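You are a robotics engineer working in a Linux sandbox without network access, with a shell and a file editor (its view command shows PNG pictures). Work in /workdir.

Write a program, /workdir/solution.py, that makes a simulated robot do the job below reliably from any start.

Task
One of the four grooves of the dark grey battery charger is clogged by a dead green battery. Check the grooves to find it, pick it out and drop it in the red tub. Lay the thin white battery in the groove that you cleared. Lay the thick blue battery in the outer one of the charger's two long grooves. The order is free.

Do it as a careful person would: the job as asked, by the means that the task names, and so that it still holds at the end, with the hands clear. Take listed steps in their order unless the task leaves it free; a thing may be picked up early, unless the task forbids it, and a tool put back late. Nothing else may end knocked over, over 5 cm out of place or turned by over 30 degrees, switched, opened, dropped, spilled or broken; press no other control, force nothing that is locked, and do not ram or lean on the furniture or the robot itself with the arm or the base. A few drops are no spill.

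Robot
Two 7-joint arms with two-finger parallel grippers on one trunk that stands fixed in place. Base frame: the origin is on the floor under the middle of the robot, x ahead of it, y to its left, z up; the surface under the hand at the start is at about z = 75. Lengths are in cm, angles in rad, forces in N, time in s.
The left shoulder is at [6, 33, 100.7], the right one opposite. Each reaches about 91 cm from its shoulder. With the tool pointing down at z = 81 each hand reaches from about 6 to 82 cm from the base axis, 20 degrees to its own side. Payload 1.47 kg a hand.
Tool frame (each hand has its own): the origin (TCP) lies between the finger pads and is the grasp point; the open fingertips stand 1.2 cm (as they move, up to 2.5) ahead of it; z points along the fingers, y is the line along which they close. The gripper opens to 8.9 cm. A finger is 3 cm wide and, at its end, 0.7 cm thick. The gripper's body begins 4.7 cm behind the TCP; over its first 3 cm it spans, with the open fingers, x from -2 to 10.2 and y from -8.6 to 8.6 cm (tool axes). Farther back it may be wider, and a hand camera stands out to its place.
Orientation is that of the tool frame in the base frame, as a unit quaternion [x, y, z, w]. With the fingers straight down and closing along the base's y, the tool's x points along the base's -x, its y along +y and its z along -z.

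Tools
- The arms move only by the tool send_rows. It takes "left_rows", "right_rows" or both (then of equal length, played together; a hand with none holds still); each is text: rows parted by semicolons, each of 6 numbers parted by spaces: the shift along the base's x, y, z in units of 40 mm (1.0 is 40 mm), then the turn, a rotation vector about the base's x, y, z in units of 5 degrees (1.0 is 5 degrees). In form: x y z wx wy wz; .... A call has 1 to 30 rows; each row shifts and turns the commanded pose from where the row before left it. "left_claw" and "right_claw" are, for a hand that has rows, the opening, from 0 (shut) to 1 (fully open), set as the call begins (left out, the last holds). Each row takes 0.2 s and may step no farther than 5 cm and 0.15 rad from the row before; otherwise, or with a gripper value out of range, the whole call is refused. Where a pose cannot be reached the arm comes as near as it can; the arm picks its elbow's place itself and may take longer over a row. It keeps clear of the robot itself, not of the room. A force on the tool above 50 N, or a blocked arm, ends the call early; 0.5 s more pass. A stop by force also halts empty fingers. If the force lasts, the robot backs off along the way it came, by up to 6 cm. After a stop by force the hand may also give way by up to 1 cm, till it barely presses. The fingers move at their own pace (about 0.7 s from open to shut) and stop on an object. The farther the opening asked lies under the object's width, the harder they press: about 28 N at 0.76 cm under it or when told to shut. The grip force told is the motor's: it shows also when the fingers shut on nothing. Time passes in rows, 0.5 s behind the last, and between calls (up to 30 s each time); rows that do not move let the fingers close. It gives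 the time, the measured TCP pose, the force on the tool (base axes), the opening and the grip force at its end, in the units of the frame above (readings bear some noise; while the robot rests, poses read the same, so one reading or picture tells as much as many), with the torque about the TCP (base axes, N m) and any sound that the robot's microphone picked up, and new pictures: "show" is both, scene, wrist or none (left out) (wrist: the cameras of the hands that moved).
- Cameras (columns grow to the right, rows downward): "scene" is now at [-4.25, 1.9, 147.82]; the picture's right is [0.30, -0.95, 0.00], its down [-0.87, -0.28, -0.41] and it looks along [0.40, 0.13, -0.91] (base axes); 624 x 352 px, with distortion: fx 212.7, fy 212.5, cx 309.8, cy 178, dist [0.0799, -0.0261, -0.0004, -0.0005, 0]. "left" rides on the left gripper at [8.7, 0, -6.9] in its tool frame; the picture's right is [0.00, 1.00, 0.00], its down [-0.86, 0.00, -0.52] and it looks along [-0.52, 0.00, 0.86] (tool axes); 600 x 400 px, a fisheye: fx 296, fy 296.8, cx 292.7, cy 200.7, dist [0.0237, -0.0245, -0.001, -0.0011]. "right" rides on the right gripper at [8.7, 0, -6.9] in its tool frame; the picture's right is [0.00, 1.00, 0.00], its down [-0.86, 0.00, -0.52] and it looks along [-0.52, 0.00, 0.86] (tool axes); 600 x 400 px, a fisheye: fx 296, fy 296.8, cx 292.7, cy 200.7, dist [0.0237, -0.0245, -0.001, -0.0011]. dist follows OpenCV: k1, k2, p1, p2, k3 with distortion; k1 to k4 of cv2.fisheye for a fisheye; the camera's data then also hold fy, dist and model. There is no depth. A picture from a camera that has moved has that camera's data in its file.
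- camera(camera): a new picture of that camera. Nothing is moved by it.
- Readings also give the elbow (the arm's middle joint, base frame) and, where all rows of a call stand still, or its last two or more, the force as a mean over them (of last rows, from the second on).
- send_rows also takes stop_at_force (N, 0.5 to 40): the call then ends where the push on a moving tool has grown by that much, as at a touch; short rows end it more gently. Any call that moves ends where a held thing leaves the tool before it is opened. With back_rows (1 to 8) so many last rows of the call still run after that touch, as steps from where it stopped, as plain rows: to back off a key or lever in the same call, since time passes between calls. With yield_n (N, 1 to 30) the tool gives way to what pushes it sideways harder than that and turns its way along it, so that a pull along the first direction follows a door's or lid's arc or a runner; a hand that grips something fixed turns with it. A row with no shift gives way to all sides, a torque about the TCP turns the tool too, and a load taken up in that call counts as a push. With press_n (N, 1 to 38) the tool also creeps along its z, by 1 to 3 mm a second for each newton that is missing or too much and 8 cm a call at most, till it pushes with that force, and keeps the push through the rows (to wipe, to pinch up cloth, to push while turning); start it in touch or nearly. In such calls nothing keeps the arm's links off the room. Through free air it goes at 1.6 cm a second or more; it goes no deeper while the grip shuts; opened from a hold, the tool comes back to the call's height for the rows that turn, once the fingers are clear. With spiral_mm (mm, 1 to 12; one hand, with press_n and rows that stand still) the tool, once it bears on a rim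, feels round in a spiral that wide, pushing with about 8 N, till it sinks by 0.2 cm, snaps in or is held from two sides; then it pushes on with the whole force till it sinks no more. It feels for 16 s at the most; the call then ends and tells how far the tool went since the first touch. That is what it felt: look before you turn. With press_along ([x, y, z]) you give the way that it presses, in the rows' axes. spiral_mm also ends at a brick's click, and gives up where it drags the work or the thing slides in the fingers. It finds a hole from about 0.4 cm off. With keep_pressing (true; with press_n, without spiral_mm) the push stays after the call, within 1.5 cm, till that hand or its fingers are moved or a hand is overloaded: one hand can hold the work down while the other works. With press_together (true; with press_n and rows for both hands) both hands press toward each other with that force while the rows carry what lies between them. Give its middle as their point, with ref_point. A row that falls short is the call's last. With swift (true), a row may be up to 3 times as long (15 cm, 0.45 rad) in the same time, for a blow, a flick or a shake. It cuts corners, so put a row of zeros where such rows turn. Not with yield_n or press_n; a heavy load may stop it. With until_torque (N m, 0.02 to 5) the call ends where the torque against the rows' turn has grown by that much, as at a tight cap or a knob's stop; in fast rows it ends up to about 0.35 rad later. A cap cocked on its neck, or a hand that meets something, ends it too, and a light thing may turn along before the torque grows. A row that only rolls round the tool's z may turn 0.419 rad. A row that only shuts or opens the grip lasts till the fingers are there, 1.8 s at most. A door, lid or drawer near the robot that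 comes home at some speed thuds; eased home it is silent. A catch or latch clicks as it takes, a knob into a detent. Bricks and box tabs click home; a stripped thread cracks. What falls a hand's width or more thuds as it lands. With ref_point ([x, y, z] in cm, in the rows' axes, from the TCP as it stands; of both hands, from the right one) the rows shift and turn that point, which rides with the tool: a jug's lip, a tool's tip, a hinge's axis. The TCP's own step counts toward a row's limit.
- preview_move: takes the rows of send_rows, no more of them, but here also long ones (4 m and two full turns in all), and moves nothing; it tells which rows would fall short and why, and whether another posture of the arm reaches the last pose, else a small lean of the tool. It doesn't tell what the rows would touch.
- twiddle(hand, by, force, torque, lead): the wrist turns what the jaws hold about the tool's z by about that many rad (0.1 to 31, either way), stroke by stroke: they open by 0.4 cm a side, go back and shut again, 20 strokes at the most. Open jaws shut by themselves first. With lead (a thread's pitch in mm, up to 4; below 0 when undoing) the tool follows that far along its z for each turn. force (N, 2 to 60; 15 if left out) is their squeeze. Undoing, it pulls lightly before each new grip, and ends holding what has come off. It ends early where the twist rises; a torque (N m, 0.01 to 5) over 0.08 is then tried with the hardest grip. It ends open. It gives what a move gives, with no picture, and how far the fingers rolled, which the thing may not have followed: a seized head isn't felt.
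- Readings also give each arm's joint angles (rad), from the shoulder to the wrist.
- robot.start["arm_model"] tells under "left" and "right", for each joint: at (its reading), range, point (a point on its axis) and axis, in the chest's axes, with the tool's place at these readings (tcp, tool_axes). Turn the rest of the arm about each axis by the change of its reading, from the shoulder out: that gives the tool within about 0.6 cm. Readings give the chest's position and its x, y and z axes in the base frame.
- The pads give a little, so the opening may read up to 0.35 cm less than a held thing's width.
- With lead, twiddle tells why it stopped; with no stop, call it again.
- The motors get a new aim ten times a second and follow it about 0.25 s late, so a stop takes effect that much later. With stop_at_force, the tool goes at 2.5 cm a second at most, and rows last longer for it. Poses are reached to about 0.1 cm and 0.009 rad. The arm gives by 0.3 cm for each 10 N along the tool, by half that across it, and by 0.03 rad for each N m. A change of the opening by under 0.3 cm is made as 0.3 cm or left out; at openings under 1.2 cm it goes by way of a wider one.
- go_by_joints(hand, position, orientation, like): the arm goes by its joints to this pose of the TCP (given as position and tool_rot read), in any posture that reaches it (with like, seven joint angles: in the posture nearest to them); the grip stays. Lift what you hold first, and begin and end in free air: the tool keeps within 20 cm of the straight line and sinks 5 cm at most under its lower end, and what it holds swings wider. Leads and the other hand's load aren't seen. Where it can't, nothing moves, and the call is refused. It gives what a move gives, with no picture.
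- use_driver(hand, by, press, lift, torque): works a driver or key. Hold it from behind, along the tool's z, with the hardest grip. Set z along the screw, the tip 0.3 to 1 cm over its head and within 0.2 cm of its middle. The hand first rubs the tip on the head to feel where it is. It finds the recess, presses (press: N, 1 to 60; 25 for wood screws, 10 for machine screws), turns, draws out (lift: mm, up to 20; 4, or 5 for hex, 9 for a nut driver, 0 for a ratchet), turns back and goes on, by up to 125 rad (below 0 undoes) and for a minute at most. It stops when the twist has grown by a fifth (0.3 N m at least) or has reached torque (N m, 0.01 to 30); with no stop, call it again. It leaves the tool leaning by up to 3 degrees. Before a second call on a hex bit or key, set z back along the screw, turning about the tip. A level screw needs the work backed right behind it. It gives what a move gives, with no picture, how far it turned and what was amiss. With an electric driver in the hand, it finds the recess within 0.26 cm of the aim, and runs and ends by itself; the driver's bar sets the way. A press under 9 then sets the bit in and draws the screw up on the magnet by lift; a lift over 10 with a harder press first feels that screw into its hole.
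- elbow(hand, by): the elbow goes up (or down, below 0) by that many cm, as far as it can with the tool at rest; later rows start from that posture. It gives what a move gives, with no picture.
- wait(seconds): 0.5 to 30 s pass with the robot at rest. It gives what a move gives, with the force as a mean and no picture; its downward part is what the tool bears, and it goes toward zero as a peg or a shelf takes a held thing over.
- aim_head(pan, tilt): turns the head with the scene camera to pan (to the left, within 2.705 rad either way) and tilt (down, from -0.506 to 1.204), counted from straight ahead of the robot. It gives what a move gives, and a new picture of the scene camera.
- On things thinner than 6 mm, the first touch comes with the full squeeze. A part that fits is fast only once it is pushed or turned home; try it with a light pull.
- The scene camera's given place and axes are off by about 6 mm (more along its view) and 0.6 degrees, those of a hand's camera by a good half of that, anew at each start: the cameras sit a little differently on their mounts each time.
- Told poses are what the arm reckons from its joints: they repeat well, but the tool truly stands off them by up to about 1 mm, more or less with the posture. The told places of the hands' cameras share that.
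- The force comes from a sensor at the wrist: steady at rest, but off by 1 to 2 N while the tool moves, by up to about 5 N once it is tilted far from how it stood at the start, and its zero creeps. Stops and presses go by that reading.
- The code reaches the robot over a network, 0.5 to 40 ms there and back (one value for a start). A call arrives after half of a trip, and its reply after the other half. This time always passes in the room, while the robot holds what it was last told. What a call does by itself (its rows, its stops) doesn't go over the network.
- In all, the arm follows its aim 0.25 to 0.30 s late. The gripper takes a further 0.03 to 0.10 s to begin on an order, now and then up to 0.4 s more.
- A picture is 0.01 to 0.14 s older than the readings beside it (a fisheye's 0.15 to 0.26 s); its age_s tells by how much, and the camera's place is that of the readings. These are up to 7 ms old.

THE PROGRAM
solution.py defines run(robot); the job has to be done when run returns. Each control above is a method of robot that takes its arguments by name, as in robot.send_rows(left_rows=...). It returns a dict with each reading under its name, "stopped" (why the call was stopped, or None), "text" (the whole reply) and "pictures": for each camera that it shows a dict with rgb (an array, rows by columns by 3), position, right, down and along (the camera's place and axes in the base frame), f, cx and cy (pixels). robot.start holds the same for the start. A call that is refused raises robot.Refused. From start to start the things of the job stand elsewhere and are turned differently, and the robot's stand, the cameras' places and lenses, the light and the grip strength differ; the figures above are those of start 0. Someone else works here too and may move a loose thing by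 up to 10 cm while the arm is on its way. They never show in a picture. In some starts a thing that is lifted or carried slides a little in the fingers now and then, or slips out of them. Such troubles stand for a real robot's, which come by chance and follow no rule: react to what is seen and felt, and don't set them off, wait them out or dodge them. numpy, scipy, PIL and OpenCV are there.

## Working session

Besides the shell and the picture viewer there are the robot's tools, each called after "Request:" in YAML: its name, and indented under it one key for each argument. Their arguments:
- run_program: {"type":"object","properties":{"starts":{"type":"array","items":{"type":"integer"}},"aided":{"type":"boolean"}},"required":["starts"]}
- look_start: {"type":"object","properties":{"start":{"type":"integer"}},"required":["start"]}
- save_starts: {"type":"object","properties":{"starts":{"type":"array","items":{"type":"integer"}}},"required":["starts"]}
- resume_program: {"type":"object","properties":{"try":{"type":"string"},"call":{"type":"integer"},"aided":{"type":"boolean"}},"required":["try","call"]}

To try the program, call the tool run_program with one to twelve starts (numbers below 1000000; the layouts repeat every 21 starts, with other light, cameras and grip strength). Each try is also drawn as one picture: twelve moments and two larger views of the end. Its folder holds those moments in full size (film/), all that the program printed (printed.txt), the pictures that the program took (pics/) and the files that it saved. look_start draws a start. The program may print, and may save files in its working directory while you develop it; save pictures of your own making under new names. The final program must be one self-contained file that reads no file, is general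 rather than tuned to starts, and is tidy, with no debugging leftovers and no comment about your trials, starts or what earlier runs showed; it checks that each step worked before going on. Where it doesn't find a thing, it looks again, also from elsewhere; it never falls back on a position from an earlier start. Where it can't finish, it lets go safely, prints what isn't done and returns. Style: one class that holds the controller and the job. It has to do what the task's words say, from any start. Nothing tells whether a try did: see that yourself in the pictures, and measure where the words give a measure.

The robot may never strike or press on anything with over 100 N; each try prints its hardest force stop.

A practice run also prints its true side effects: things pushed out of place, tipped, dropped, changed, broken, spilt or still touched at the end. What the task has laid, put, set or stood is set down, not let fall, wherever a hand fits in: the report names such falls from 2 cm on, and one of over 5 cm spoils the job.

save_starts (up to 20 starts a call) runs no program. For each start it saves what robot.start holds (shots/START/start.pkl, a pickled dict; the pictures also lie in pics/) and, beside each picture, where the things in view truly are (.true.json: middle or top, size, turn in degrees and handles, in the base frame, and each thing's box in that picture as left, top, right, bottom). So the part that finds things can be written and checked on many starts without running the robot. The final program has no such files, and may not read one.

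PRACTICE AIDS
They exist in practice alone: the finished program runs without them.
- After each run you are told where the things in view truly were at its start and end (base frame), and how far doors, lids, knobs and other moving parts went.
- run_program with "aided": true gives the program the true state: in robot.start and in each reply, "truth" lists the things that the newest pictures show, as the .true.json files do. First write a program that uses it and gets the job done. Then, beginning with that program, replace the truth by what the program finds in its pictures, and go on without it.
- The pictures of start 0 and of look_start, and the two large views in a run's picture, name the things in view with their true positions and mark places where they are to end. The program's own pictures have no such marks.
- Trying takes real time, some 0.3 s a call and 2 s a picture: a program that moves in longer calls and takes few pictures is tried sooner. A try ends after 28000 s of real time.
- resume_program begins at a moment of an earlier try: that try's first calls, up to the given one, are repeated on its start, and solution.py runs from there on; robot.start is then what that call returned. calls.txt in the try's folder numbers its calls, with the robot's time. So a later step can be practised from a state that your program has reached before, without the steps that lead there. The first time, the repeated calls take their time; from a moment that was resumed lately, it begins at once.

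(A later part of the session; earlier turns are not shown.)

```bash
cd /workdir && ls && ls dev && wc dev/main.py && cat dev/main.py | sed -n 1,420p
```

```text
dev
pics
runs
shots
solution.py
start0
ba.py
cam.py
corr0.npy
crop.py
exp1.py
exp10.py
exp11.py
exp12.py
exp13.py
exp14.py
exp15.py
exp2.py
exp3.py
exp4.py
exp5.py
exp6.py
exp7.py
exp8.py
exp9.py
hand.png
keys.py
lib.py
lib2.py
m_right.png
m_scene.png
main.py
main_v1.py
main_v2.py
main_v3.py
main_v4.py
main_v5.py
main_v6.py
mont.py
o.png
o2.py
ortho.py
roll.png
show.py
summ.py
t_ba.py
t_cal.py
t_chg.py
t_chg2.py
t_chg3.py
t_chg4.py
t_chg5.py
t_chg6.py
t_chg7.py
t_chg8.py
t_col.py
t_false.py
t_fp.py
t_hand.py
t_marks.py
t_o.py
t_pol.py
t_roll.py
t_subj.py
t_v.py
tail.py
v1.png
v2.png
vis.py
zoom.py
  946  5100 42989 dev/main.py
"""Clears the clogged groove of a battery charger and lays two batteries in the charger.

The right arm does the work and finds everything with its hand camera. Lengths are in cm, angles
in degrees. A thing's pose is (x, y, z, yaw), a battery's (x, y, z, yaw, tilt), its yaw pointing
to its plus end. The hand's yaw points away from its camera, and its pitch raises the camera.
"""
import math
from collections import namedtuple

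import cv2
import numpy as np
from scipy.optimize import least_squares
from scipy.spatial.transform import Rotation

UP = np.array([0.0, 0.0, 1.0])

# The robot. The camera's offset and the fingertips' reach beyond the TCP are in the tool frame;
# the mount's spread is how far the camera may sit off its told place (cm, degrees).
SHOULDER = np.array([6.0, -33.0])
CAMERA_OFFSET = np.array([8.7, 0.0, -6.9])
MOUNT_SPREAD = np.array([0.25, 0.25, 0.55, 0.25, 0.25, 0.25])
ROW_UNITS = (4.0, 4.0, 4.0, 5.0, 5.0, 5.0)
MAX_ROWS = 30
FULL_OPENING = 8.9
TIP_OPEN, TIP_SHUT = 2.5, 2.4
LEFT_REST = (22.0, 62.0, 112.0)
RIGHT_REST = (45.0, -20.0, 105.0)
REST_POSTURE = (-0.3, 0.4, 0.8, 1.8, -0.3, 1.2, -1.0)
NOMINAL_TABLE = 75.0
SURVEY_POINTS = ((45, -8), (38, 20), (35, -28), (62, 15), (65, -22), (28, -3), (30, 38))

# Heights above the table: fingertips in free travel, and a carried battery.
TRAVEL_H, CARRY_H = 8.2, 4.8

TUB_SIDE, TUB_H = 9.5, 7.0

# sleeve: the coloured length; bite: how far the fingertips reach below the axis, if they can;
# plus_print: the stretch, counted from the middle, that bears print on the plus half only.
Battery = namedtuple("Battery", "colour length diameter sleeve bite plus_print")
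GREEN = Battery("green", 4.45, 1.05, 3.85, 0.4, (1.2, 1.8))
WHITE = Battery("white", 4.45, 1.05, 4.3, 0.6, (1.2, 1.8))
BLUE = Battery("blue", 6.5, 1.65, 5.85, 0.45, (0.6, 2.6))

# The charger in its own frame: u along the grooves toward their plus ends, v to the left,
# h above the table. rim, plate: h of a groove's rim and of the top of its spring plate;
# mark: half the size of the plus sign on its floor; bite: the deepest bite that gets a battery
# past the plate before the fingertips meet the rim.
Groove = namedtuple("Groove", "v width length rim plate mark bite")
GROOVES = (*(Groove(v, 1.3, 4.45, 2.53, 2.77, 0.33, 0.25) for v in (-5.7, -2.2)),
           *(Groove(v, 1.9, 6.5, 2.95, 3.38, 0.5, 0.45) for v in (1.7, 5.7)))
OUTER_LONG_GROOVE = GROOVES[3]
CHARGER_HALF = (6.6, 7.9)
PLUS_U = 5.53
FLOOR_H, DECK_H = 1.8, 2.5
BARE_DECK, BETWEEN_SHORT_GROOVES = (-1.5, -4.0), (3.3, -3.95)
DISPLAY_U, DISPLAY_V = (-5.23, -3.14), 7.29

View = namedtuple("View", "rgb origin axes focal centre dist")


# Geometry

def heading(yaw, tilt=0.0):
    yaw, tilt = math.radians(yaw), math.radians(tilt)
    return np.array([math.cos(yaw), math.sin(yaw), 0.0]) * math.cos(tilt) + UP * math.sin(tilt)


def wrap(angle, around=0.0):
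    return (angle - around + 180.0) % 360.0 - 180.0 + around


def attitude(yaw, pitch):
    return Rotation.from_euler("ZY", [yaw, pitch + 180.0], degrees=True)


def rows_text(rows):
    """Rows of shift (cm) and turn (degrees) as the robot takes them."""
    return ";".join(" ".join(f"{x:.5f}" for x in row) for row in np.divide(rows, ROW_UNITS))


def bearing(point):
    """Direction and horizontal distance of a point from the right shoulder."""
    dx, dy = np.asarray(point[:2]) - SHOULDER
    return math.degrees(math.atan2(dy, dx)), math.hypot(dx, dy)


def lean(point):
    """The outward pitch that the hand needs to reach a point on the table."""
    return np.interp(bearing(point)[1], [69, 85], [0, 50])


def apart(a, b):
    return math.hypot(a[0] - b[0], a[1] - b[1])


def place(pose, u, v, h):
    """Base coordinates of points given along, to the left of and above a pose."""
    u, v, h = (np.asarray(a, float)[..., None] for a in (u, v, h))
    return np.asarray(pose[:3]) + u * heading(pose[3]) + v * heading(pose[3] + 90) + h * UP


def relative(pose, point):
    """The inverse of `place`, for one point."""
    return np.array([heading(pose[3]), heading(pose[3] + 90), UP]) @ (point[:3] - pose[:3])


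def grid(half_u, half_v, step):
    return np.meshgrid(*(np.arange(-round(h / step), round(h / step) + 1) * step
                         for h in (half_u, half_v)), indexing="ij")


def box(u, v, half_u, half_v, blur):
    """A soft-edged rectangle around the origin: 1 inside, 0 outside."""
    return (np.clip(0.5 + (half_u - abs(u)) / blur, 0, 1)
            * np.clip(0.5 + (half_v - abs(v)) / blur, 0, 1))


# Pictures

def make_view(picture, mount):
    """A fisheye picture whose told place is corrected by `mount` (shift and turn, camera axes)."""
    axes = Rotation.from_matrix(np.array([picture[k] for k in ("right", "down", "along")]).T)
    return View(picture["rgb"], picture["position"] + axes.apply(mount[:3]),
                (axes * Rotation.from_rotvec(mount[3:], degrees=True)).as_matrix(),
                np.array([picture["f"], picture["fy"]]), np.array([picture["cx"], picture["cy"]]),
                picture["dist"])


def project(view, points):
    q = (points - view.origin) @ view.axes
    radius = np.hypot(q[..., 0], q[..., 1]) + 1e-9
    angle = np.minimum(np.arctan2(radius, q[..., 2]), 1.4)
    bent = angle * np.polyval([*view.dist[3::-1], 1.0], angle * angle)
    return q[..., :2] * (bent / radius)[..., None] * view.focal + view.centre


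def sample(view, points):
    """Colours at a 2-d array of points; black outside the picture."""
    pixels = project(view, points).astype(np.float32)
    return cv2.remap(view.rgb.astype(np.float32), pixels, None, cv2.INTER_LINEAR)


def likeness(colours, colour, table_colour):
    """How much pixels look like a named colour, 0 to 1; the table's colour evens out the light."""
    r, g, b = np.moveaxis(np.log((colours + 6) / (table_colour + 6)), -1, 0)
    value, low, high = {"white": (np.minimum(b - 0.4 * r, r + 0.5), 0.0, 0.4),
                        "blue": (b - g, 0.35, 0.9),
                        "green": (g - (r + b) / 2, 0.1, 0.4),
                        "red": (r - g, 0.45, 0.85)}[colour]
    return np.clip((value - low) / (high - low), 0, 1).astype(np.float32)


def best_match(image, template):
    """Correlation and (row, column) offset from the image's middle of a template's best place."""
    scores = cv2.matchTemplate(image.astype(np.float32), template.astype(np.float32),
                               cv2.TM_CCOEFF_NORMED)
    at = np.array(np.unravel_index(np.argmax(scores), scores.shape))
    return scores[tuple(at)], at - (np.array(scores.shape) - 1) / 2


# Seeing the charger

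def charger_sketch(u, v):
    """The charger's rough brightness from above, on a table of brightness 1."""
    def patch(near, far, middle, half_width):
        return box(u - (near + far) / 2, v - middle, (far - near) / 2, half_width, 0.3)

    body, display, label = (-7.0, 6.3, 0, 7.8), (*DISPLAY_U, 0, DISPLAY_V), (-6.2, -5.7, 0, 6)
    shade = 1 - 0.48 * patch(*body) + 0.23 * patch(*display) + 0.4 * patch(*label)
    for g in GROOVES:
        start = PLUS_U - g.length - 1.1
        hollow = (start, 6.3, g.v, g.width / 2 + 0.15)
        print_on_floor = (start + 0.8, 4.8, g.v, 0.35)
        word = (-4.6, -4.0, g.v, 1.3)
        shade += 0.3 * (patch(*print_on_floor) - patch(*hollow)) + 0.5 * patch(*word)
    return shade


def sketch_matches(view, around, reach, turns, half_size, step):
    """For each turn, correlation and pose of the sketch's best place near a pose; best first."""
    u, v = grid(*np.add(half_size, reach), step)
    image = np.log(sample(view, place(around, u, v, DECK_H - 0.2)).max(-1) + 10)
    u, v = grid(*half_size, step)
    found = []
    for turn in turns:
        c, s, _ = heading(turn)
        score, at = best_match(image, np.log(charger_sketch(c * u + s * v, c * v - s * u) + 0.1))
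        found.append((score, np.array([*place(around, *(at * step), 0), wrap(around[3] + turn)])))
    return sorted(found, key=lambda f: -f[0])


def match_charger(view, pose):
    """Correlation and pose of the best match of the charger's grooves and display near a pose."""
    inside = np.subtract(CHARGER_HALF, 0.4)
    return sketch_matches(view, pose, 2.0, np.arange(-6, 7, 1.5), inside, 0.1)[0]


def spot_charger(view, around):
    """Like `match_charger`, but for a charger anywhere in a wide area, turned any way."""
    rough = sketch_matches(view, around, 28, range(-180, 180, 5), (7, 7), 0.25)
    return max((match_charger(view, pose) for _, pose in rough[:5]), key=lambda f: f[0])


def charger_marks(step):
    """The charger's landmarks: (u, v), a template, and the groove that holds the mark."""
    for g in GROOVES:
        u, v = grid(1.4 * g.mark, 1.25 * g.mark, step)
        stroke = 0.22 * g.mark
        plus = np.maximum(box(u, v, g.mark, stroke, 0.1), box(u, v, stroke, g.mark, 0.1))
        yield (5.4 - 1.3 * g.mark, g.v), plus, g
        if g.length > 5:
            u, v = grid(0.5, 0.65, step)
            yield (0.14, g.v), box(u, v, 0.22, 0.42, 0.1), g
    u, v = grid(0.45, 0.45, step)
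    for side_u, edge_u in zip((-1, 1), DISPLAY_U):
        for side_v in (-1, 1):
            outside = np.maximum(side_u * u, side_v * v)
            corner = np.interp(outside, [-0.05, 0.05, 0.14, 0.24], [1, 0, 0, 0.45])
            yield (edge_u, side_v * DISPLAY_V), corner, None


def sight_marks(view, pose, reach):
    """The landmarks seen within `reach` of where `pose` puts them: rows of u, v, column, row."""
    step = 0.025
    seen = []
    for mark, template, groove in charger_marks(step):
        if groove:
            _, aside, above = relative(pose, view.origin) - (*mark, FLOOR_H)
            hidden = abs(aside) / above * (groove.rim - FLOOR_H)
            if hidden > groove.width / 2 - 0.7 * groove.mark:
                continue
        u, v = grid(*((np.array(template.shape) - 1) / 2 * step + reach), step)
        patch = sample(view, place(pose, mark[0] + u, mark[1] + v, FLOOR_H)).mean(-1)
        score, at = best_match(np.log(patch + 10), template)
        if score > 0.57 and abs(at * step).max() < reach - step:
            seen.append([*mark, *project(view, place(pose, *(mark + at * step), FLOOR_H))])
    return np.reshape(seen, (-1, 4))


def fit_charger(pictures, pose, mount, spread):
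    """Fits the charger's pose to its landmarks, and the camera's mount within `spread`.

    Returns the pose, the mount and the least number of landmarks that agree in a picture.
    """
    def unpack(x):
        return np.array([x[0], x[1], pose[2], x[2]]), mount + x[3:] * spread

    def misses(x):
        new_pose, new_mount = unpack(x)
        return [project(make_view(p, new_mount), place(new_pose, *m[:, :2].T, FLOOR_H)) - m[:, 2:]
                for p, m in zip(pictures, marks)]

    def solve(x):
        return least_squares(lambda x: np.append(np.concatenate(misses(x)), 0.5 * x[3:]), x,
                             loss="soft_l1", f_scale=0.7).x

    def first_sight(view):
        matched = match_charger(view, pose)[1]
        return max((sight_marks(view, guess, 0.5) for guess in (pose, matched)), key=len)

    marks = [first_sight(make_view(p, mount)) for p in pictures]
    x = solve(np.array([pose[0], pose[1], pose[3], *np.zeros(6)]))
    marks = [sight_marks(make_view(p, unpack(x)[1]), unpack(x)[0], 0.3) for p in pictures]
    x = solve(x)
    return *unpack(x), min(np.sum(np.hypot(*m.T) < 2.0) for m in misses(x))


# Seeing the tub and the batteries

def spot_tub(view, around, reach, table_colour):
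    """The pose of the largest red footprint, and whether it has the tub's size; or None."""
    step = 0.2
    u, v = grid(reach, reach, step)
    red = [likeness(sample(view, place(around, u, v, h)), "red", table_colour) > 0.5
           for h in (0.4, TUB_H - 0.2)]
    solid = [cv2.morphologyEx(r.astype(np.uint8), cv2.MORPH_CLOSE, np.ones((15, 15))) for r in red]
    outlines, _ = cv2.findContours(solid[0] & solid[1], cv2.RETR_EXTERNAL, cv2.CHAIN_APPROX_SIMPLE)
    outline = max(outlines, key=cv2.contourArea, default=None)
    if outline is None or cv2.contourArea(outline) * step ** 2 < 12:
        return None
    (column, row), sides, angle = cv2.minAreaRect(outline)
    middle = place(around, u[0, 0] + row * step, v[0, 0] + column * step, 0)
    whole = abs(np.multiply(sides, step) - TUB_SIDE).max() < 1.3
    return np.array([*middle, around[3] - angle]), whole


def spot_bars(view, battery, around, reach, table_colour):
    """Contrast and pose of bars of the battery's colour and size, the clearest first."""
    step = 0.15
    u, v = grid(reach, reach, step)
    half_u, half_v = round(battery.sleeve / 2 / step), round(battery.diameter / 2 / step)
    margin = 4
    found = []
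    for yaw in range(0, 180, 10):
        frame = (*around[:3], yaw)
        image = likeness(sample(view, place(frame, u, v, 0)), battery.colour, table_colour)
        halves = cv2.blur(image, (2 * half_v - 1, half_u | 1))
        sides = cv2.blur(image, (3, 2 * half_u + 1))
        ends = cv2.blur(image, (2 * half_v + 1, 3))
        inside = np.minimum(*(np.roll(halves, s * (half_u // 2), 0) for s in (-1, 1)))
        outside = np.max([np.roll(sides, s * (half_v + margin), 1) for s in (-1, 1)]
                         + [np.roll(ends, s * (half_u + margin), 0) for s in (-1, 1)], 0)
        score = cv2.blur(inside - outside, (3, 3))
        at = np.unravel_index(np.argmax(score), score.shape)
        found.append((score[at], np.array([*place(frame, u[at], v[at], 0), yaw, 0.0])))
    found.sort(key=lambda f: -f[0])
    return [(contrast, pose) for k, (contrast, pose) in enumerate(found)
            if contrast > 0.2 and all(apart(pose, other) > 2 for _, other in found[:k])]


def sleeve_mask(view, points, battery, pose, blur):
    """1 where the line of sight to a point meets the battery's sleeve, else 0, with soft edges."""
    sight = points - view.origin
    sight /= np.linalg.norm(sight, axis=-1, keepdims=True)
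    axis, radius = heading(*pose[3:]), battery.diameter / 2
    across = np.cross(sight, axis)
    sine = np.linalg.norm(across, axis=-1)
    offset = view.origin - pose[:3]
    aside = across @ offset / sine
    bulge = np.sqrt(np.maximum(radius ** 2 - aside ** 2, 0))
    along = (np.cross(across, sight) @ offset / sine - (sight @ axis) * bulge) / sine
    return box(along, aside, battery.sleeve / 2, radius, blur)


def fit_battery(views, battery, pose, table_colour):
    """The battery's pose that fits the views best, and its least correlation with them.

    Height and tilt are fitted only from more than one view.
    """
    def standard(a):
        return (a - a.mean()).ravel() / (a.std() * math.sqrt(a.size) + 1e-6)

    def misses(x):
        return [standard(sleeve_mask(view, points, battery, pose + x * free, blur)) - image
                for view, image in zip(views, images)]

    several = len(views) > 1
    free = np.array([1, 1, several, 20, 20 * several])
    u, v = grid(battery.length / 2 + 1.0, battery.diameter / 2 + 0.8, 0.08)
    for blur in (0.6, 0.25, 0.15):
        points = place(pose, u, v, 0)
        images = [standard(likeness(sample(view, points), battery.colour, table_colour))
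                  for view in views]
        x = least_squares(lambda x: np.append(misses(x), 0.03 * x), np.zeros(5), max_nfev=15).x
        worst = min(1 - miss @ miss / 2 for miss in misses(x))
        pose = pose + x * free
    return pose, worst


def spot_battery(view, battery, around, reach, table_colour):
    """The likeliest pose of the battery within `reach` of a pose, and how sure it is, 0 to 1."""
    found = []
    for contrast, pose in spot_bars(view, battery, around, reach, table_colour)[:4]:
        pose, fit = fit_battery([view], battery, pose, table_colour)
        found.append((pose, min(fit, contrast + 0.35)))
    return max(found, key=lambda f: f[1], default=(None, 0.0))


def plus_print_ratio(view, battery, pose):
    """How much more print the battery shows toward its yaw than toward its other end."""
    near, far = battery.plus_print
    u, v = grid((far - near) / 2, 0.3 * battery.diameter, 0.05)
    top = np.sqrt(battery.diameter ** 2 / 4 - v ** 2)
    detail = []
    for side in (1, -1):
        along = u + side * (near + far) / 2
        points = place(pose, along, v, top + along * heading(*pose[3:])[2])
        patch = cv2.GaussianBlur(np.log(sample(view, points).mean(-1) + 10), None, 1.5)
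        detail.append(np.diff(patch, axis=0).std(0).mean())
    return detail[0] / (detail[1] + 1e-9)


class ChargerJob:
    """The controller and the job. A step that fails raises RuntimeError and is tried anew."""

    def __init__(self, robot):
        self.robot = robot
        self.reading = robot.start
        self.troubles = (RuntimeError, robot.Refused)
        self.mount = np.zeros(6)
        self.table = NOMINAL_TABLE
        self.table_colour = None
        self.charger = None
        self.tub = None
        self.grooves = {BLUE: OUTER_LONG_GROOVE}
        self.last_seen = {}
        self.held = None
        self.hold = None
        self.hold_turn = 0

    # The arm

    def hand(self):
        """Position, yaw and pitch of the hand; the yaw counts the wrist's full turns."""
        position = np.array(self.reading["right_position"])
        turn = Rotation.from_quat(self.reading["right_tool_rot"]) * attitude(0, 0).inv()
        yaw, pitch, _ = turn.as_euler("ZYX", degrees=True)
        wrist = math.degrees(self.reading["right_joint angles"][6])
        return position, wrap(yaw, bearing(position)[0] - 180 - wrist), pitch

    def tip_height(self):
        return self.hand()[0][2] - TIP_OPEN - self.table

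    @staticmethod
    def reachable_yaw(yaw, point):
        """That yaw, in the turn of the wrist that reaches it at a point."""
        return wrap(yaw, bearing(point)[0] - 155)

    def send(self, rows, **options):
        """Plays rows of shift and turn; True if a guard's touch ended them."""
        self.reading = self.robot.send_rows(right_rows=rows_text(rows), **options)
        if self.held and self.reading["right_grip_width"] < self.held.diameter - 0.4:
            self.note_hand_empty()
            raise RuntimeError("it slipped out of the fingers")
        if self.reading["stopped"] and "stop_at_force" not in options:
            raise RuntimeError(f"the arm was stopped: {self.reading['stopped']}")
        return bool(self.reading["stopped"])

    def move(self, position, yaw=None, pitch=None, step=None, must_arrive=True, **options):
        """Moves the hand in a straight line; True if a guard's touch ended the move."""
```

```bash
cd /workdir && sed -n 420,946p dev/main.py
```

```text
        """Moves the hand in a straight line; True if a guard's touch ended the move."""
        _, start_yaw, start_pitch = self.hand()
        goal = np.array([*position, start_yaw if yaw is None else yaw,
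                         start_pitch if pitch is None else pitch])
        step = step or (2.0 if self.held else 3.0)
        for _ in range(6):
            start = np.hstack(self.hand())
            way = goal - start
            count = math.ceil(max(1, np.linalg.norm(way[:3]) / step, math.hypot(*way[3:]) / 7.5))
            turns = [Rotation.from_quat(self.reading["right_tool_rot"])]
            turns += [attitude(*(start + way * k / count)[3:]) for k in range(1, count + 1)]
            rows = [[*way[:3] / count, *(b * a.inv()).as_rotvec(degrees=True)]
                    for a, b in zip(turns, turns[1:])]
            if self.send((rows + [np.zeros(6)] * 2)[:MAX_ROWS], **options):
                return True
            left = abs(goal - np.hstack(self.hand()))
            arrived = left[:3].max() < 0.2 and left[3:].max() < 1.5
            if arrived or ("stop_at_force" in options and count <= MAX_ROWS):
                return False
        if must_arrive:
            raise RuntimeError("the arm cannot reach its place")
        return False

    def lift(self, rise, **options):
        return self.move(self.hand()[0] + rise * UP, **options)

    def touch_down(self, depth, force):
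        """Lowers the hand slowly by `depth` at most; True if it met something."""
        return self.lift(-depth, step=0.1, stop_at_force=force)

    def touch_charger(self, depth):
        if not self.touch_down(depth, 2.5):
            raise RuntimeError("the charger's top is not where it was seen")

    def rise_to(self, height):
        """Raises the fingertips to a height above the table, unless they are above it."""
        rise = height - self.tip_height()
        if rise > 0.2:
            self.lift(rise, step=1.0, must_arrive=False)

    def open_to(self, width):
        self.send([np.zeros(6)] * 5, right_claw=width / FULL_OPENING)

    def park_left_arm(self):
        way = np.subtract(LEFT_REST, self.reading["left_position"])
        self.reading = self.robot.send_rows(left_rows=rows_text([[*way / 20, 0, 0, 0]] * 20))

    def go_to_rest(self):
        """Takes the right hand up and away, in a posture that leaves all joints room.

        Told heights vary with the posture, so the hand sets out from here to feel a height.
        """
        self.rise_to(22)
        self.reading = self.robot.go_by_joints(
            hand="right", position=list(RIGHT_REST), like=list(REST_POSTURE),
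            orientation=attitude(-90, 0).as_quat().tolist())

    # Looking

    def picture(self):
        return self.robot.camera(camera="right")["pictures"]["right"]

    def view(self):
        return make_view(self.picture(), self.mount)

    def on_table(self, point, height=0.0):
        return np.array([point[0], point[1], self.table + height, 0.0])

    def look_down_on(self, point, distance):
        """A view of a place on the table, from straight above where the arm reaches so far."""
        direction, reach = bearing(point)
        yaw = direction - np.interp(reach, [30, 55], [70, 180])
        pitch = np.interp(reach, [75, 95], [22, 50])
        target = CAMERA_OFFSET + distance * heading(180, 90 - 22)
        position = self.on_table(point)[:3] - attitude(yaw, pitch).apply(target)
        position[2] = max(position[2], self.table + TRAVEL_H + 3.0)
        self.rise_to(TRAVEL_H)
        self.move(position, yaw, pitch, must_arrive=False)
        return self.view()

    def survey(self, first, distance=34):
        """Views of the table, beginning where a thing was last seen, each with its middle."""
        for point in ([] if first is None else [first]) + list(SURVEY_POINTS):
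            view = self.look_down_on(point, distance)
            if self.table_colour is None:
                self.table_colour = np.median(view.rgb[20:200, 120:480].reshape(-1, 3), 0)
            yield view, self.on_table(point)

    def find_charger(self):
        """Finds the charger roughly; returns the view that shows it best."""
        sightings = []
        for view, middle in self.survey(self.charger):
            sightings.append((*spot_charger(view, middle), view))
            if sightings[-1][0] > 0.7:
                break
        score, pose, view = max(sightings, key=lambda s: s[0])
        if score < 0.55:
            raise RuntimeError("the charger is not to be seen")
        self.charger = pose
        return view

    def sight_charger(self):
        """Measures the charger's pose from where the hand is; False if it is not seen there."""
        pose, _, marks = fit_charger([self.picture()], self.charger, self.mount, 0)
        if marks >= 4:
            self.charger = pose
        return marks >= 4

    def hover_over_charger(self, u, v, height, turn, pitch):
        point = place(self.charger, u, v, height)
        self.move(point, self.reachable_yaw(self.charger[3] + turn, point), pitch)

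    def check_charger(self):
        """Measures the charger's pose anew, and looks for it if it has been moved."""
        for _ in range(3):
            self.rise_to(TRAVEL_H)
            self.hover_over_charger(-3, 0, 13, -180, 10)
            if self.sight_charger():
                return
            self.find_charger()
        raise RuntimeError("the charger's landmarks are not to be seen")

    def find_tub(self):
        """Finds the tub, and ends with the hand above it."""
        def rough_places():
            if self.tub is not None:
                yield self.tub
            for view, middle in self.survey(self.tub):
                found = spot_tub(view, middle, 35, self.table_colour)
                if found:
                    yield found[0]

        for point in rough_places():
            for _ in range(3):
                view = self.look_down_on(point, 23)
                found = spot_tub(view, self.on_table(point), 20, self.table_colour)
                if not found:
                    break
                pose, whole = found
                if whole and apart(pose, point) < 2.5:
                    self.tub = pose
                    return
                point = pose
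        raise RuntimeError("the tub is not to be seen")

    def groove_under(self, point):
        u, v, _ = relative(self.charger, point)
        return next((g for g in GROOVES if abs(v - g.v) < g.width / 2 + 0.9
                     and PLUS_U - g.length - 1.3 < u < CHARGER_HALF[0]), None)

    def resting_height(self, battery, point):
        on_charger = (abs(relative(self.charger, point)[:2]) < CHARGER_HALF).all()
        return battery.diameter / 2 + (DECK_H - 0.3 if on_charger else 0.0)

    def inspect(self, battery, point):
        """The battery's pose and the view from above that shows it, if it lies near a point."""
        for _ in range(3):
            view = self.look_down_on(point, 21)
            around = self.on_table(point, self.resting_height(battery, point))
            pose, sureness = spot_battery(view, battery, around, 13, self.table_colour)
            if sureness < 0.55:
                return None
            if apart(pose, point) < 3:
                return (pose, view) if sureness > 0.72 else None
            point = pose
        return None

    def find(self, battery):
        """The battery's pose and a view of it from above."""
        def likely_places():
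            if battery in self.last_seen:
                yield self.last_seen[battery]
            for view, middle in self.survey(self.last_seen.get(battery)):
                around = self.on_table(middle, battery.diameter / 2)
                pose, sureness = spot_battery(view, battery, around, 28, self.table_colour)
                if sureness > 0.55:
                    yield pose

        for point in likely_places():
            found = self.inspect(battery, point)
            if found:
                pose, view = found
                earlier_yaw = self.last_seen.get(battery, pose)[3]
                pose[3] = wrap(2 * pose[3], 2 * earlier_yaw) / 2
                if plus_print_ratio(view, battery, pose) < 0.5:
                    pose[3] += 180
                self.last_seen[battery] = pose
                return pose, view
        raise RuntimeError("it is not to be seen")

    # Getting ready

    def prepare(self):
        """Finds the charger and its clogged groove, calibrates the camera and finds the tub."""
        self.park_left_arm()
        self.go_to_rest()
        self.open_to(0)
        view = self.find_charger()
        if WHITE not in self.grooves:
            self.check_grooves(view)
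        self.calibrate()
        self.find_tub()

    def check_grooves(self, view):
        """Notes the groove in which the green battery lies: the white one is to go there."""
        around = place(self.charger, 2, 0, DECK_H + GREEN.diameter / 2)
        pose, sureness = spot_battery(view, GREEN, around, 14, self.table_colour)
        if sureness < 0.6 or not self.groove_under(pose):
            pose, _ = self.find(GREEN)
        self.last_seen[GREEN] = pose
        self.grooves[WHITE] = min((g for g in GROOVES if g.length == WHITE.length),
                                  key=lambda g: abs(relative(self.charger, pose)[1] - g.v))

    def calibrate(self):
        """Fits the camera's mount to views of the charger from all sides, and feels its height."""
        pictures = []
        for station in ((3, -5, 13, 0, 5), (3, 5, 13, 0, 5), (1, -3, 13, -90, 10),
                        (-2, 5, 16, -180, 20), (-3, -5, 13, -180, 10)):
            self.hover_over_charger(*station)
            pictures.append(self.picture())
        charger, mount, marks = fit_charger(pictures, self.charger, np.zeros(6), MOUNT_SPREAD)
        if marks < 4:
            raise RuntimeError("the views of the charger do not agree")
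        self.charger, self.mount = charger, mount
        self.hover_over_charger(*BARE_DECK, DECK_H + TIP_SHUT + 5, -90, 0)
        if self.lift(-3.5, step=0.5, stop_at_force=3):
            raise RuntimeError("something is in the way above the charger")
        self.touch_charger(3)
        self.table = self.charger[2] = self.hand()[0][2] - TIP_SHUT - DECK_H
        self.charger, self.mount, _ = fit_charger(pictures, self.charger, np.zeros(6), MOUNT_SPREAD)
        self.rise_to(TRAVEL_H)

    # Handling a battery

    def lies_flat(self, battery, pose):
        return pose[2] - self.table < battery.diameter / 2 + 0.5

    def look_closely(self, battery, pose, view):
        """The battery's pose from that view and a second one, taken just above it."""
        for _ in range(2):
            self.hover_over(pose, pose[3], 0, battery.diameter + 1.4)
            if self.move(pose[:3] + 6.5 * UP, step=0.5, stop_at_force=4):
                raise RuntimeError("something is in the way above it")
            close_view = self.view()
            pose, fit = max((fit_battery([view, close_view], battery, pose + [0, 0, rise, 0, 0],
                                         self.table_colour) for rise in (0, -1, 1, 2)),
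                            key=lambda found: found[1])
            if fit < 0.7:
                raise RuntimeError("it is no longer where it was seen")
            if plus_print_ratio(close_view, battery, pose) > 0.5:
                break
            pose[3:] = pose[3] + 180, -pose[4]
        if self.lies_flat(battery, pose):
            pose[2], pose[4] = self.table + battery.diameter / 2, 0.0
        self.last_seen[battery] = pose
        return pose

    def hover_over(self, point, yaw, pitch, opening):
        self.rise_to(TRAVEL_H)
        tips = self.on_table(point, TRAVEL_H + 0.5 + pitch / 40)[:3]
        self.move(tips - attitude(yaw, pitch).apply([0, 0, TIP_OPEN]),
                  self.reachable_yaw(yaw, point), pitch, right_claw=opening / FULL_OPENING)

    def grip(self, battery, pose, turn=0, pitch=0.0, shift=0.0, margin=1.4):
        """Lowers the fingers astride the battery and shuts them; False if they find no room.

        turn: the hand's yaw against the battery's; shift: the battery's place across the pads.
        """
        span = battery.length if turn % 180 else battery.diameter
        groove = self.groove_under(pose)
        room = pose[2] - self.table - groove.rim - 0.1 if groove else math.inf
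        depth = min(battery.bite, room)
        yaw = pose[3] + turn
        tip = [shift, 0, np.interp(span, [2, 4.5, 6.5], [TIP_OPEN, 2.4, 2.0])]
        goal = pose[:3] - depth * UP - attitude(yaw, pitch).apply(tip)
        if turn or pitch:
            self.hover_over(pose, yaw, pitch, span + margin)
            if self.move(goal + 2.5 * UP, step=0.5, stop_at_force=3):
                return False
        else:
            self.move(goal + 2.5 * UP, wrap(yaw, self.hand()[1]), step=1.0,
                      right_claw=(span + margin) / FULL_OPENING)
        self.move(goal, step=0.15, stop_at_force=3)
        if self.hand()[0][2] - goal[2] > max(depth - 0.1, 0.15):
            return False
        self.open_to(0)
        if abs(self.reading["right_grip_width"] + 0.05 - span) > 0.25:
            self.open_to(min(self.reading["right_grip_width"] + 1.0, FULL_OPENING))
            raise RuntimeError("the fingers did not close on it")
        self.held, self.hold_turn = battery, turn
        self.note_hold(pose[:3])
        return True

    def note_hold(self, middle):
        """Remembers where the battery's middle sits between the pads."""
        position, yaw, pitch = self.hand()
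        self.hold = attitude(yaw, pitch).inv().apply(middle - position) * [1, 0, 1]

    def pick(self, battery, pose, view):
        """Lifts the battery; True if it is held as a groove needs it: level and by its middle."""
        if lean(pose):
            turn = 90 * round((bearing(pose)[0] - 180 - pose[3]) / 90)
            ways = [dict(turn=turn, pitch=lean(pose), shift=-1.2)]
        else:
            pose = self.look_closely(battery, pose, view)
            ways = [{}, dict(margin=0.6), dict(turn=90, shift=1.1), dict(turn=90, shift=-1.1)]
        way = next((w for w in ways if self.grip(battery, pose, **w)), None)
        if way is None:
            raise RuntimeError("the fingers cannot get down beside it")
        self.rise_to(max(CARRY_H, pose[2] - self.table + 2.5) - battery.bite)
        return "turn" not in way and self.lies_flat(battery, pose)

    def move_held(self, point, yaw=None, pitch=None, **options):
        """Moves the held battery's middle to a point."""
        _, hand_yaw, hand_pitch = self.hand()
        yaw, pitch = hand_yaw if yaw is None else yaw, hand_pitch if pitch is None else pitch
        return self.move(point - attitude(yaw, pitch).apply(self.hold), yaw, pitch, **options)

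    def carry(self, point, yaw, pitch=0.0):
        """Carries the held battery low over the table, but over the tub if that is near the way."""
        way = np.linspace(self.hand()[0], point[:3], 30)
        height = CARRY_H + pitch / 20
        if min(apart(p, self.tub) for p in way) < 11:
            height += TRAVEL_H + 1 - CARRY_H
        elif min(apart(p, self.charger) for p in way) < 10:
            height += 1
        self.rise_to(height - self.held.bite)
        self.move_held(self.on_table(point, height)[:3], self.reachable_yaw(yaw, point), pitch)

    def note_hand_empty(self):
        """Remembers where the battery left the fingers, and which way it pointed."""
        position, yaw, pitch = self.hand()
        middle = position + attitude(yaw, pitch).apply(self.hold)
        self.last_seen[self.held] = np.array([*middle, yaw - self.hold_turn, 0.0])
        self.held = None

    def release(self):
        self.note_hand_empty()
        self.open_to(self.reading["right_grip_width"] + 0.9)

    def set_down(self):
        """Lays the held battery on a free place of the table in front of the charger."""
        def room(point):
            others = [apart(point, pose) for b, pose in self.last_seen.items() if b != self.held]
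            return min(8, apart(point, self.tub) - 7, *others)

        places = [place(self.charger, -14, v, 0) for v in (-6, 0, -12, 6)]
        self.carry(max(places, key=room), *self.hand()[1:])
        self.let_go()

    def let_go(self):
        """Lowers the held battery onto whatever is beneath it and opens the fingers."""
        if not self.lift(min(0, 2.2 - self.tip_height()), step=0.5, stop_at_force=3):
            self.touch_down(2.8, 3)
        self.release()

    def recover(self):
        """Leaves the hand empty and in free air, whatever state a step has left it in."""
        for step, holding in ((self.set_down, True), (self.let_go, True), (self.go_to_rest, False)):
            try:
                if bool(self.held) == holding:
                    step()
            except self.troubles as trouble:
                print(f"While making room: {trouble}.")

    # The tub

    def is_in_tub(self, pose):
        return abs(relative(self.tub, pose)[:2]).max() < TUB_SIDE / 2

    def drop_in_tub(self):
        lay = self.last_seen[self.held]
        if self.groove_under(lay):
            self.carry(place(self.charger, -10, relative(self.charger, lay)[1], 0), self.hand()[1])
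        direction, reach = bearing(self.tub)
        way = self.tub[:3] - self.on_table(self.hand()[0])[:3]
        if np.linalg.norm(way) > 14 and reach < 80:
            self.carry(self.tub[:3] - 13 * way / np.linalg.norm(way), direction - 180)
        self.find_tub()
        pitch = lean(self.tub + [*3 * heading(direction), 0])
        self.move_held(place(self.tub, 0, 0, TRAVEL_H + 1.5), bearing(self.tub)[0] - 180, pitch)
        if (self.move_held(place(self.tub, 0, 0, 2.2 + pitch / 12), step=0.5, stop_at_force=3)
                and self.tip_height() > TUB_H - 2):
            raise RuntimeError("the hand met something on its way into the tub")
        self.release()
        self.rise_to(TRAVEL_H + 1)

    def discard(self, battery):
        """One try at getting a battery into the tub; True once it is seen to lie there."""
        pose, view = self.find(battery)
        if apart(pose, self.tub) < 17:
            self.find_tub()
            if self.is_in_tub(pose):
                return True
        self.pick(battery, pose, view)
        self.drop_in_tub()
        return False

    # The grooves

    def is_in_groove(self, battery, pose, within=0.7):
        groove = self.grooves[battery]
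        return apart(pose, place(self.charger, PLUS_U - groove.length / 2, groove.v, 0)) < within

    def is_clamped(self, battery, pose):
        """Whether the groove's spring holds the battery; a loose one lies tilted or askew."""
        parallel = abs(heading(*pose[3:]) @ heading(self.charger[3])) > math.cos(math.radians(7))
        return parallel and self.is_in_groove(battery, pose)

    def hover_over_groove(self, battery):
        """Brings the held battery above its groove, along the groove's own line, and takes aim."""
        groove, expected = self.grooves[battery], self.charger
        self.carry(place(expected, -10, groove.v, 0), expected[3])
        for back, rise in ((0, 1.5), (2, 3.5)):
            point = place(expected, PLUS_U - groove.length / 2 - back, groove.v, CARRY_H + rise)
            self.move_held(point, self.reachable_yaw(expected[3], point), 0)
            if self.sight_charger() and apart(self.charger, expected) < 1:
                return
        raise RuntimeError("the charger is no longer in its place")

    def grip_anew(self, bite, yaw):
        """Rests the held battery on the charger's deck to take it with a shallower bite."""
        radius = self.held.diameter / 2
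        above = place(self.charger, *BETWEEN_SHORT_GROOVES, DECK_H + radius + 1.0)
        self.move_held(above, yaw, 0.0, step=0.5)
        self.touch_charger(1.8)
        self.open_to(self.held.diameter + 0.6)
        self.touch_charger(0.9)
        self.lift(radius - bite)
        self.open_to(0)
        self.hold[2] = TIP_OPEN - bite
        self.lift(1.3, step=0.5)

    def slide(self, shift, force, turn=0.0, **options):
        """Slides along the grooves and pitches, pressing down; returns the fingertips' height."""
        row = np.append(shift * heading(self.charger[3]), turn * heading(self.charger[3] + 90)) / 3
        self.send([row] * 3 + [np.zeros(6)] * 2, press_n=force, **options)
        return self.tip_height()

    def insert(self, battery):
        """Sets the battery on the spring plate and slides it along until both ends sink in."""
        groove = self.grooves[battery]
        self.hover_over_groove(battery)
        yaw = wrap(self.charger[3], self.hand()[1])
        if battery.bite > groove.bite:
            self.grip_anew(groove.bite, yaw)
        point = place(self.charger, PLUS_U - groove.length / 2 - 0.45, groove.v,
                      groove.rim + battery.diameter / 2 + 1.3)
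        self.move_held(point + 0.3 * UP, yaw, 2.0, step=0.5)
        self.move_held(point, yaw, 2.0)
        self.touch_charger(1.9)
        on_plate = max(self.tip_height(), groove.plate + battery.diameter / 2 - groove.bite - 0.22)
        for _ in range(15):
            sinking = self.slide(0.07, 4) < on_plate - 0.13
            if sinking and self.slide(0, 9) < max(groove.rim + 0.3, on_plate - 0.4):
                break
        if not sinking:
            raise RuntimeError("it did not sink into the groove")
        # Dipping the minus end takes it past the plate's slanted top, which would push it out.
        self.slide(-0.05, 9, turn=-3.0, ref_point=attitude(yaw, 2.0).apply(self.hold).tolist())
        self.release()
        self.rise_to(CARRY_H + 0.5)

    def press_home(self, battery):
        """Presses on the battery in its groove; True if it goes down to the groove's floor."""
        groove = self.grooves[battery]
        seated = FLOOR_H + battery.diameter + TIP_SHUT
        middle = PLUS_U - groove.length / 2
        self.rise_to(CARRY_H + 0.5)
        self.open_to(0)
        self.hover_over_charger(middle, groove.v, seated + 3, 0, 0)
        self.hover_over_charger(middle, groove.v, seated + 1.8, 0, 0)
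        self.touch_charger(2.4)
        for force in (10, 14, 18):
            # The hand yields sideways, so that a battery that rests on the rim can roll in.
            self.send([np.zeros(6)] * 10, press_n=force, yield_n=1)
            home = self.hand()[0][2] - self.table < seated + 0.15
            if home:
                break
        self.rise_to(CARRY_H + 0.5)
        return home

    def load(self, battery):
        """One try at laying a battery in its groove; True once it is felt and seen to lie there."""
        self.check_charger()
        pose, view = self.find(battery)
        if self.is_in_groove(battery, pose):
            home = self.press_home(battery)
            pose, view = self.find(battery)
            if home and self.is_in_groove(battery, pose, within=0.45):
                return True
            if self.is_clamped(battery, self.look_closely(battery, pose, view)):
                raise RuntimeError("it is clamped in its groove, and a pull would lift the charger")
        if self.pick(battery, pose, view):
            self.insert(battery)
        self.recover()
        return False

    # The job

    def persist(self, name, step, tries):
        """Repeats a step until it reports success; False if it never does."""
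        for _ in range(tries):
            try:
                if step() is not False:
                    return True
            except self.troubles as trouble:
                print(f"{name}: {trouble}.")
                self.recover()
        return False

    def run(self):
        if not self.persist("Getting ready", self.prepare, 4):
            print("Nothing is done: the charger, its dead battery or the tub was not found.")
            return
        if not self.persist("Green battery", lambda: self.discard(GREEN), 10):
            print("Not done: the green battery is not in the tub.")
        for battery in (WHITE, BLUE):
            name = f"{battery.colour.title()} battery"
            clogged = self.groove_under(self.last_seen[GREEN]) == self.grooves[battery]
            if clogged or not self.persist(name, lambda: self.load(battery), 12):
                print(f"Not done: the {battery.colour} battery is not in its groove.")
        self.recover()


def run(robot):
    ChargerJob(robot).run()
```

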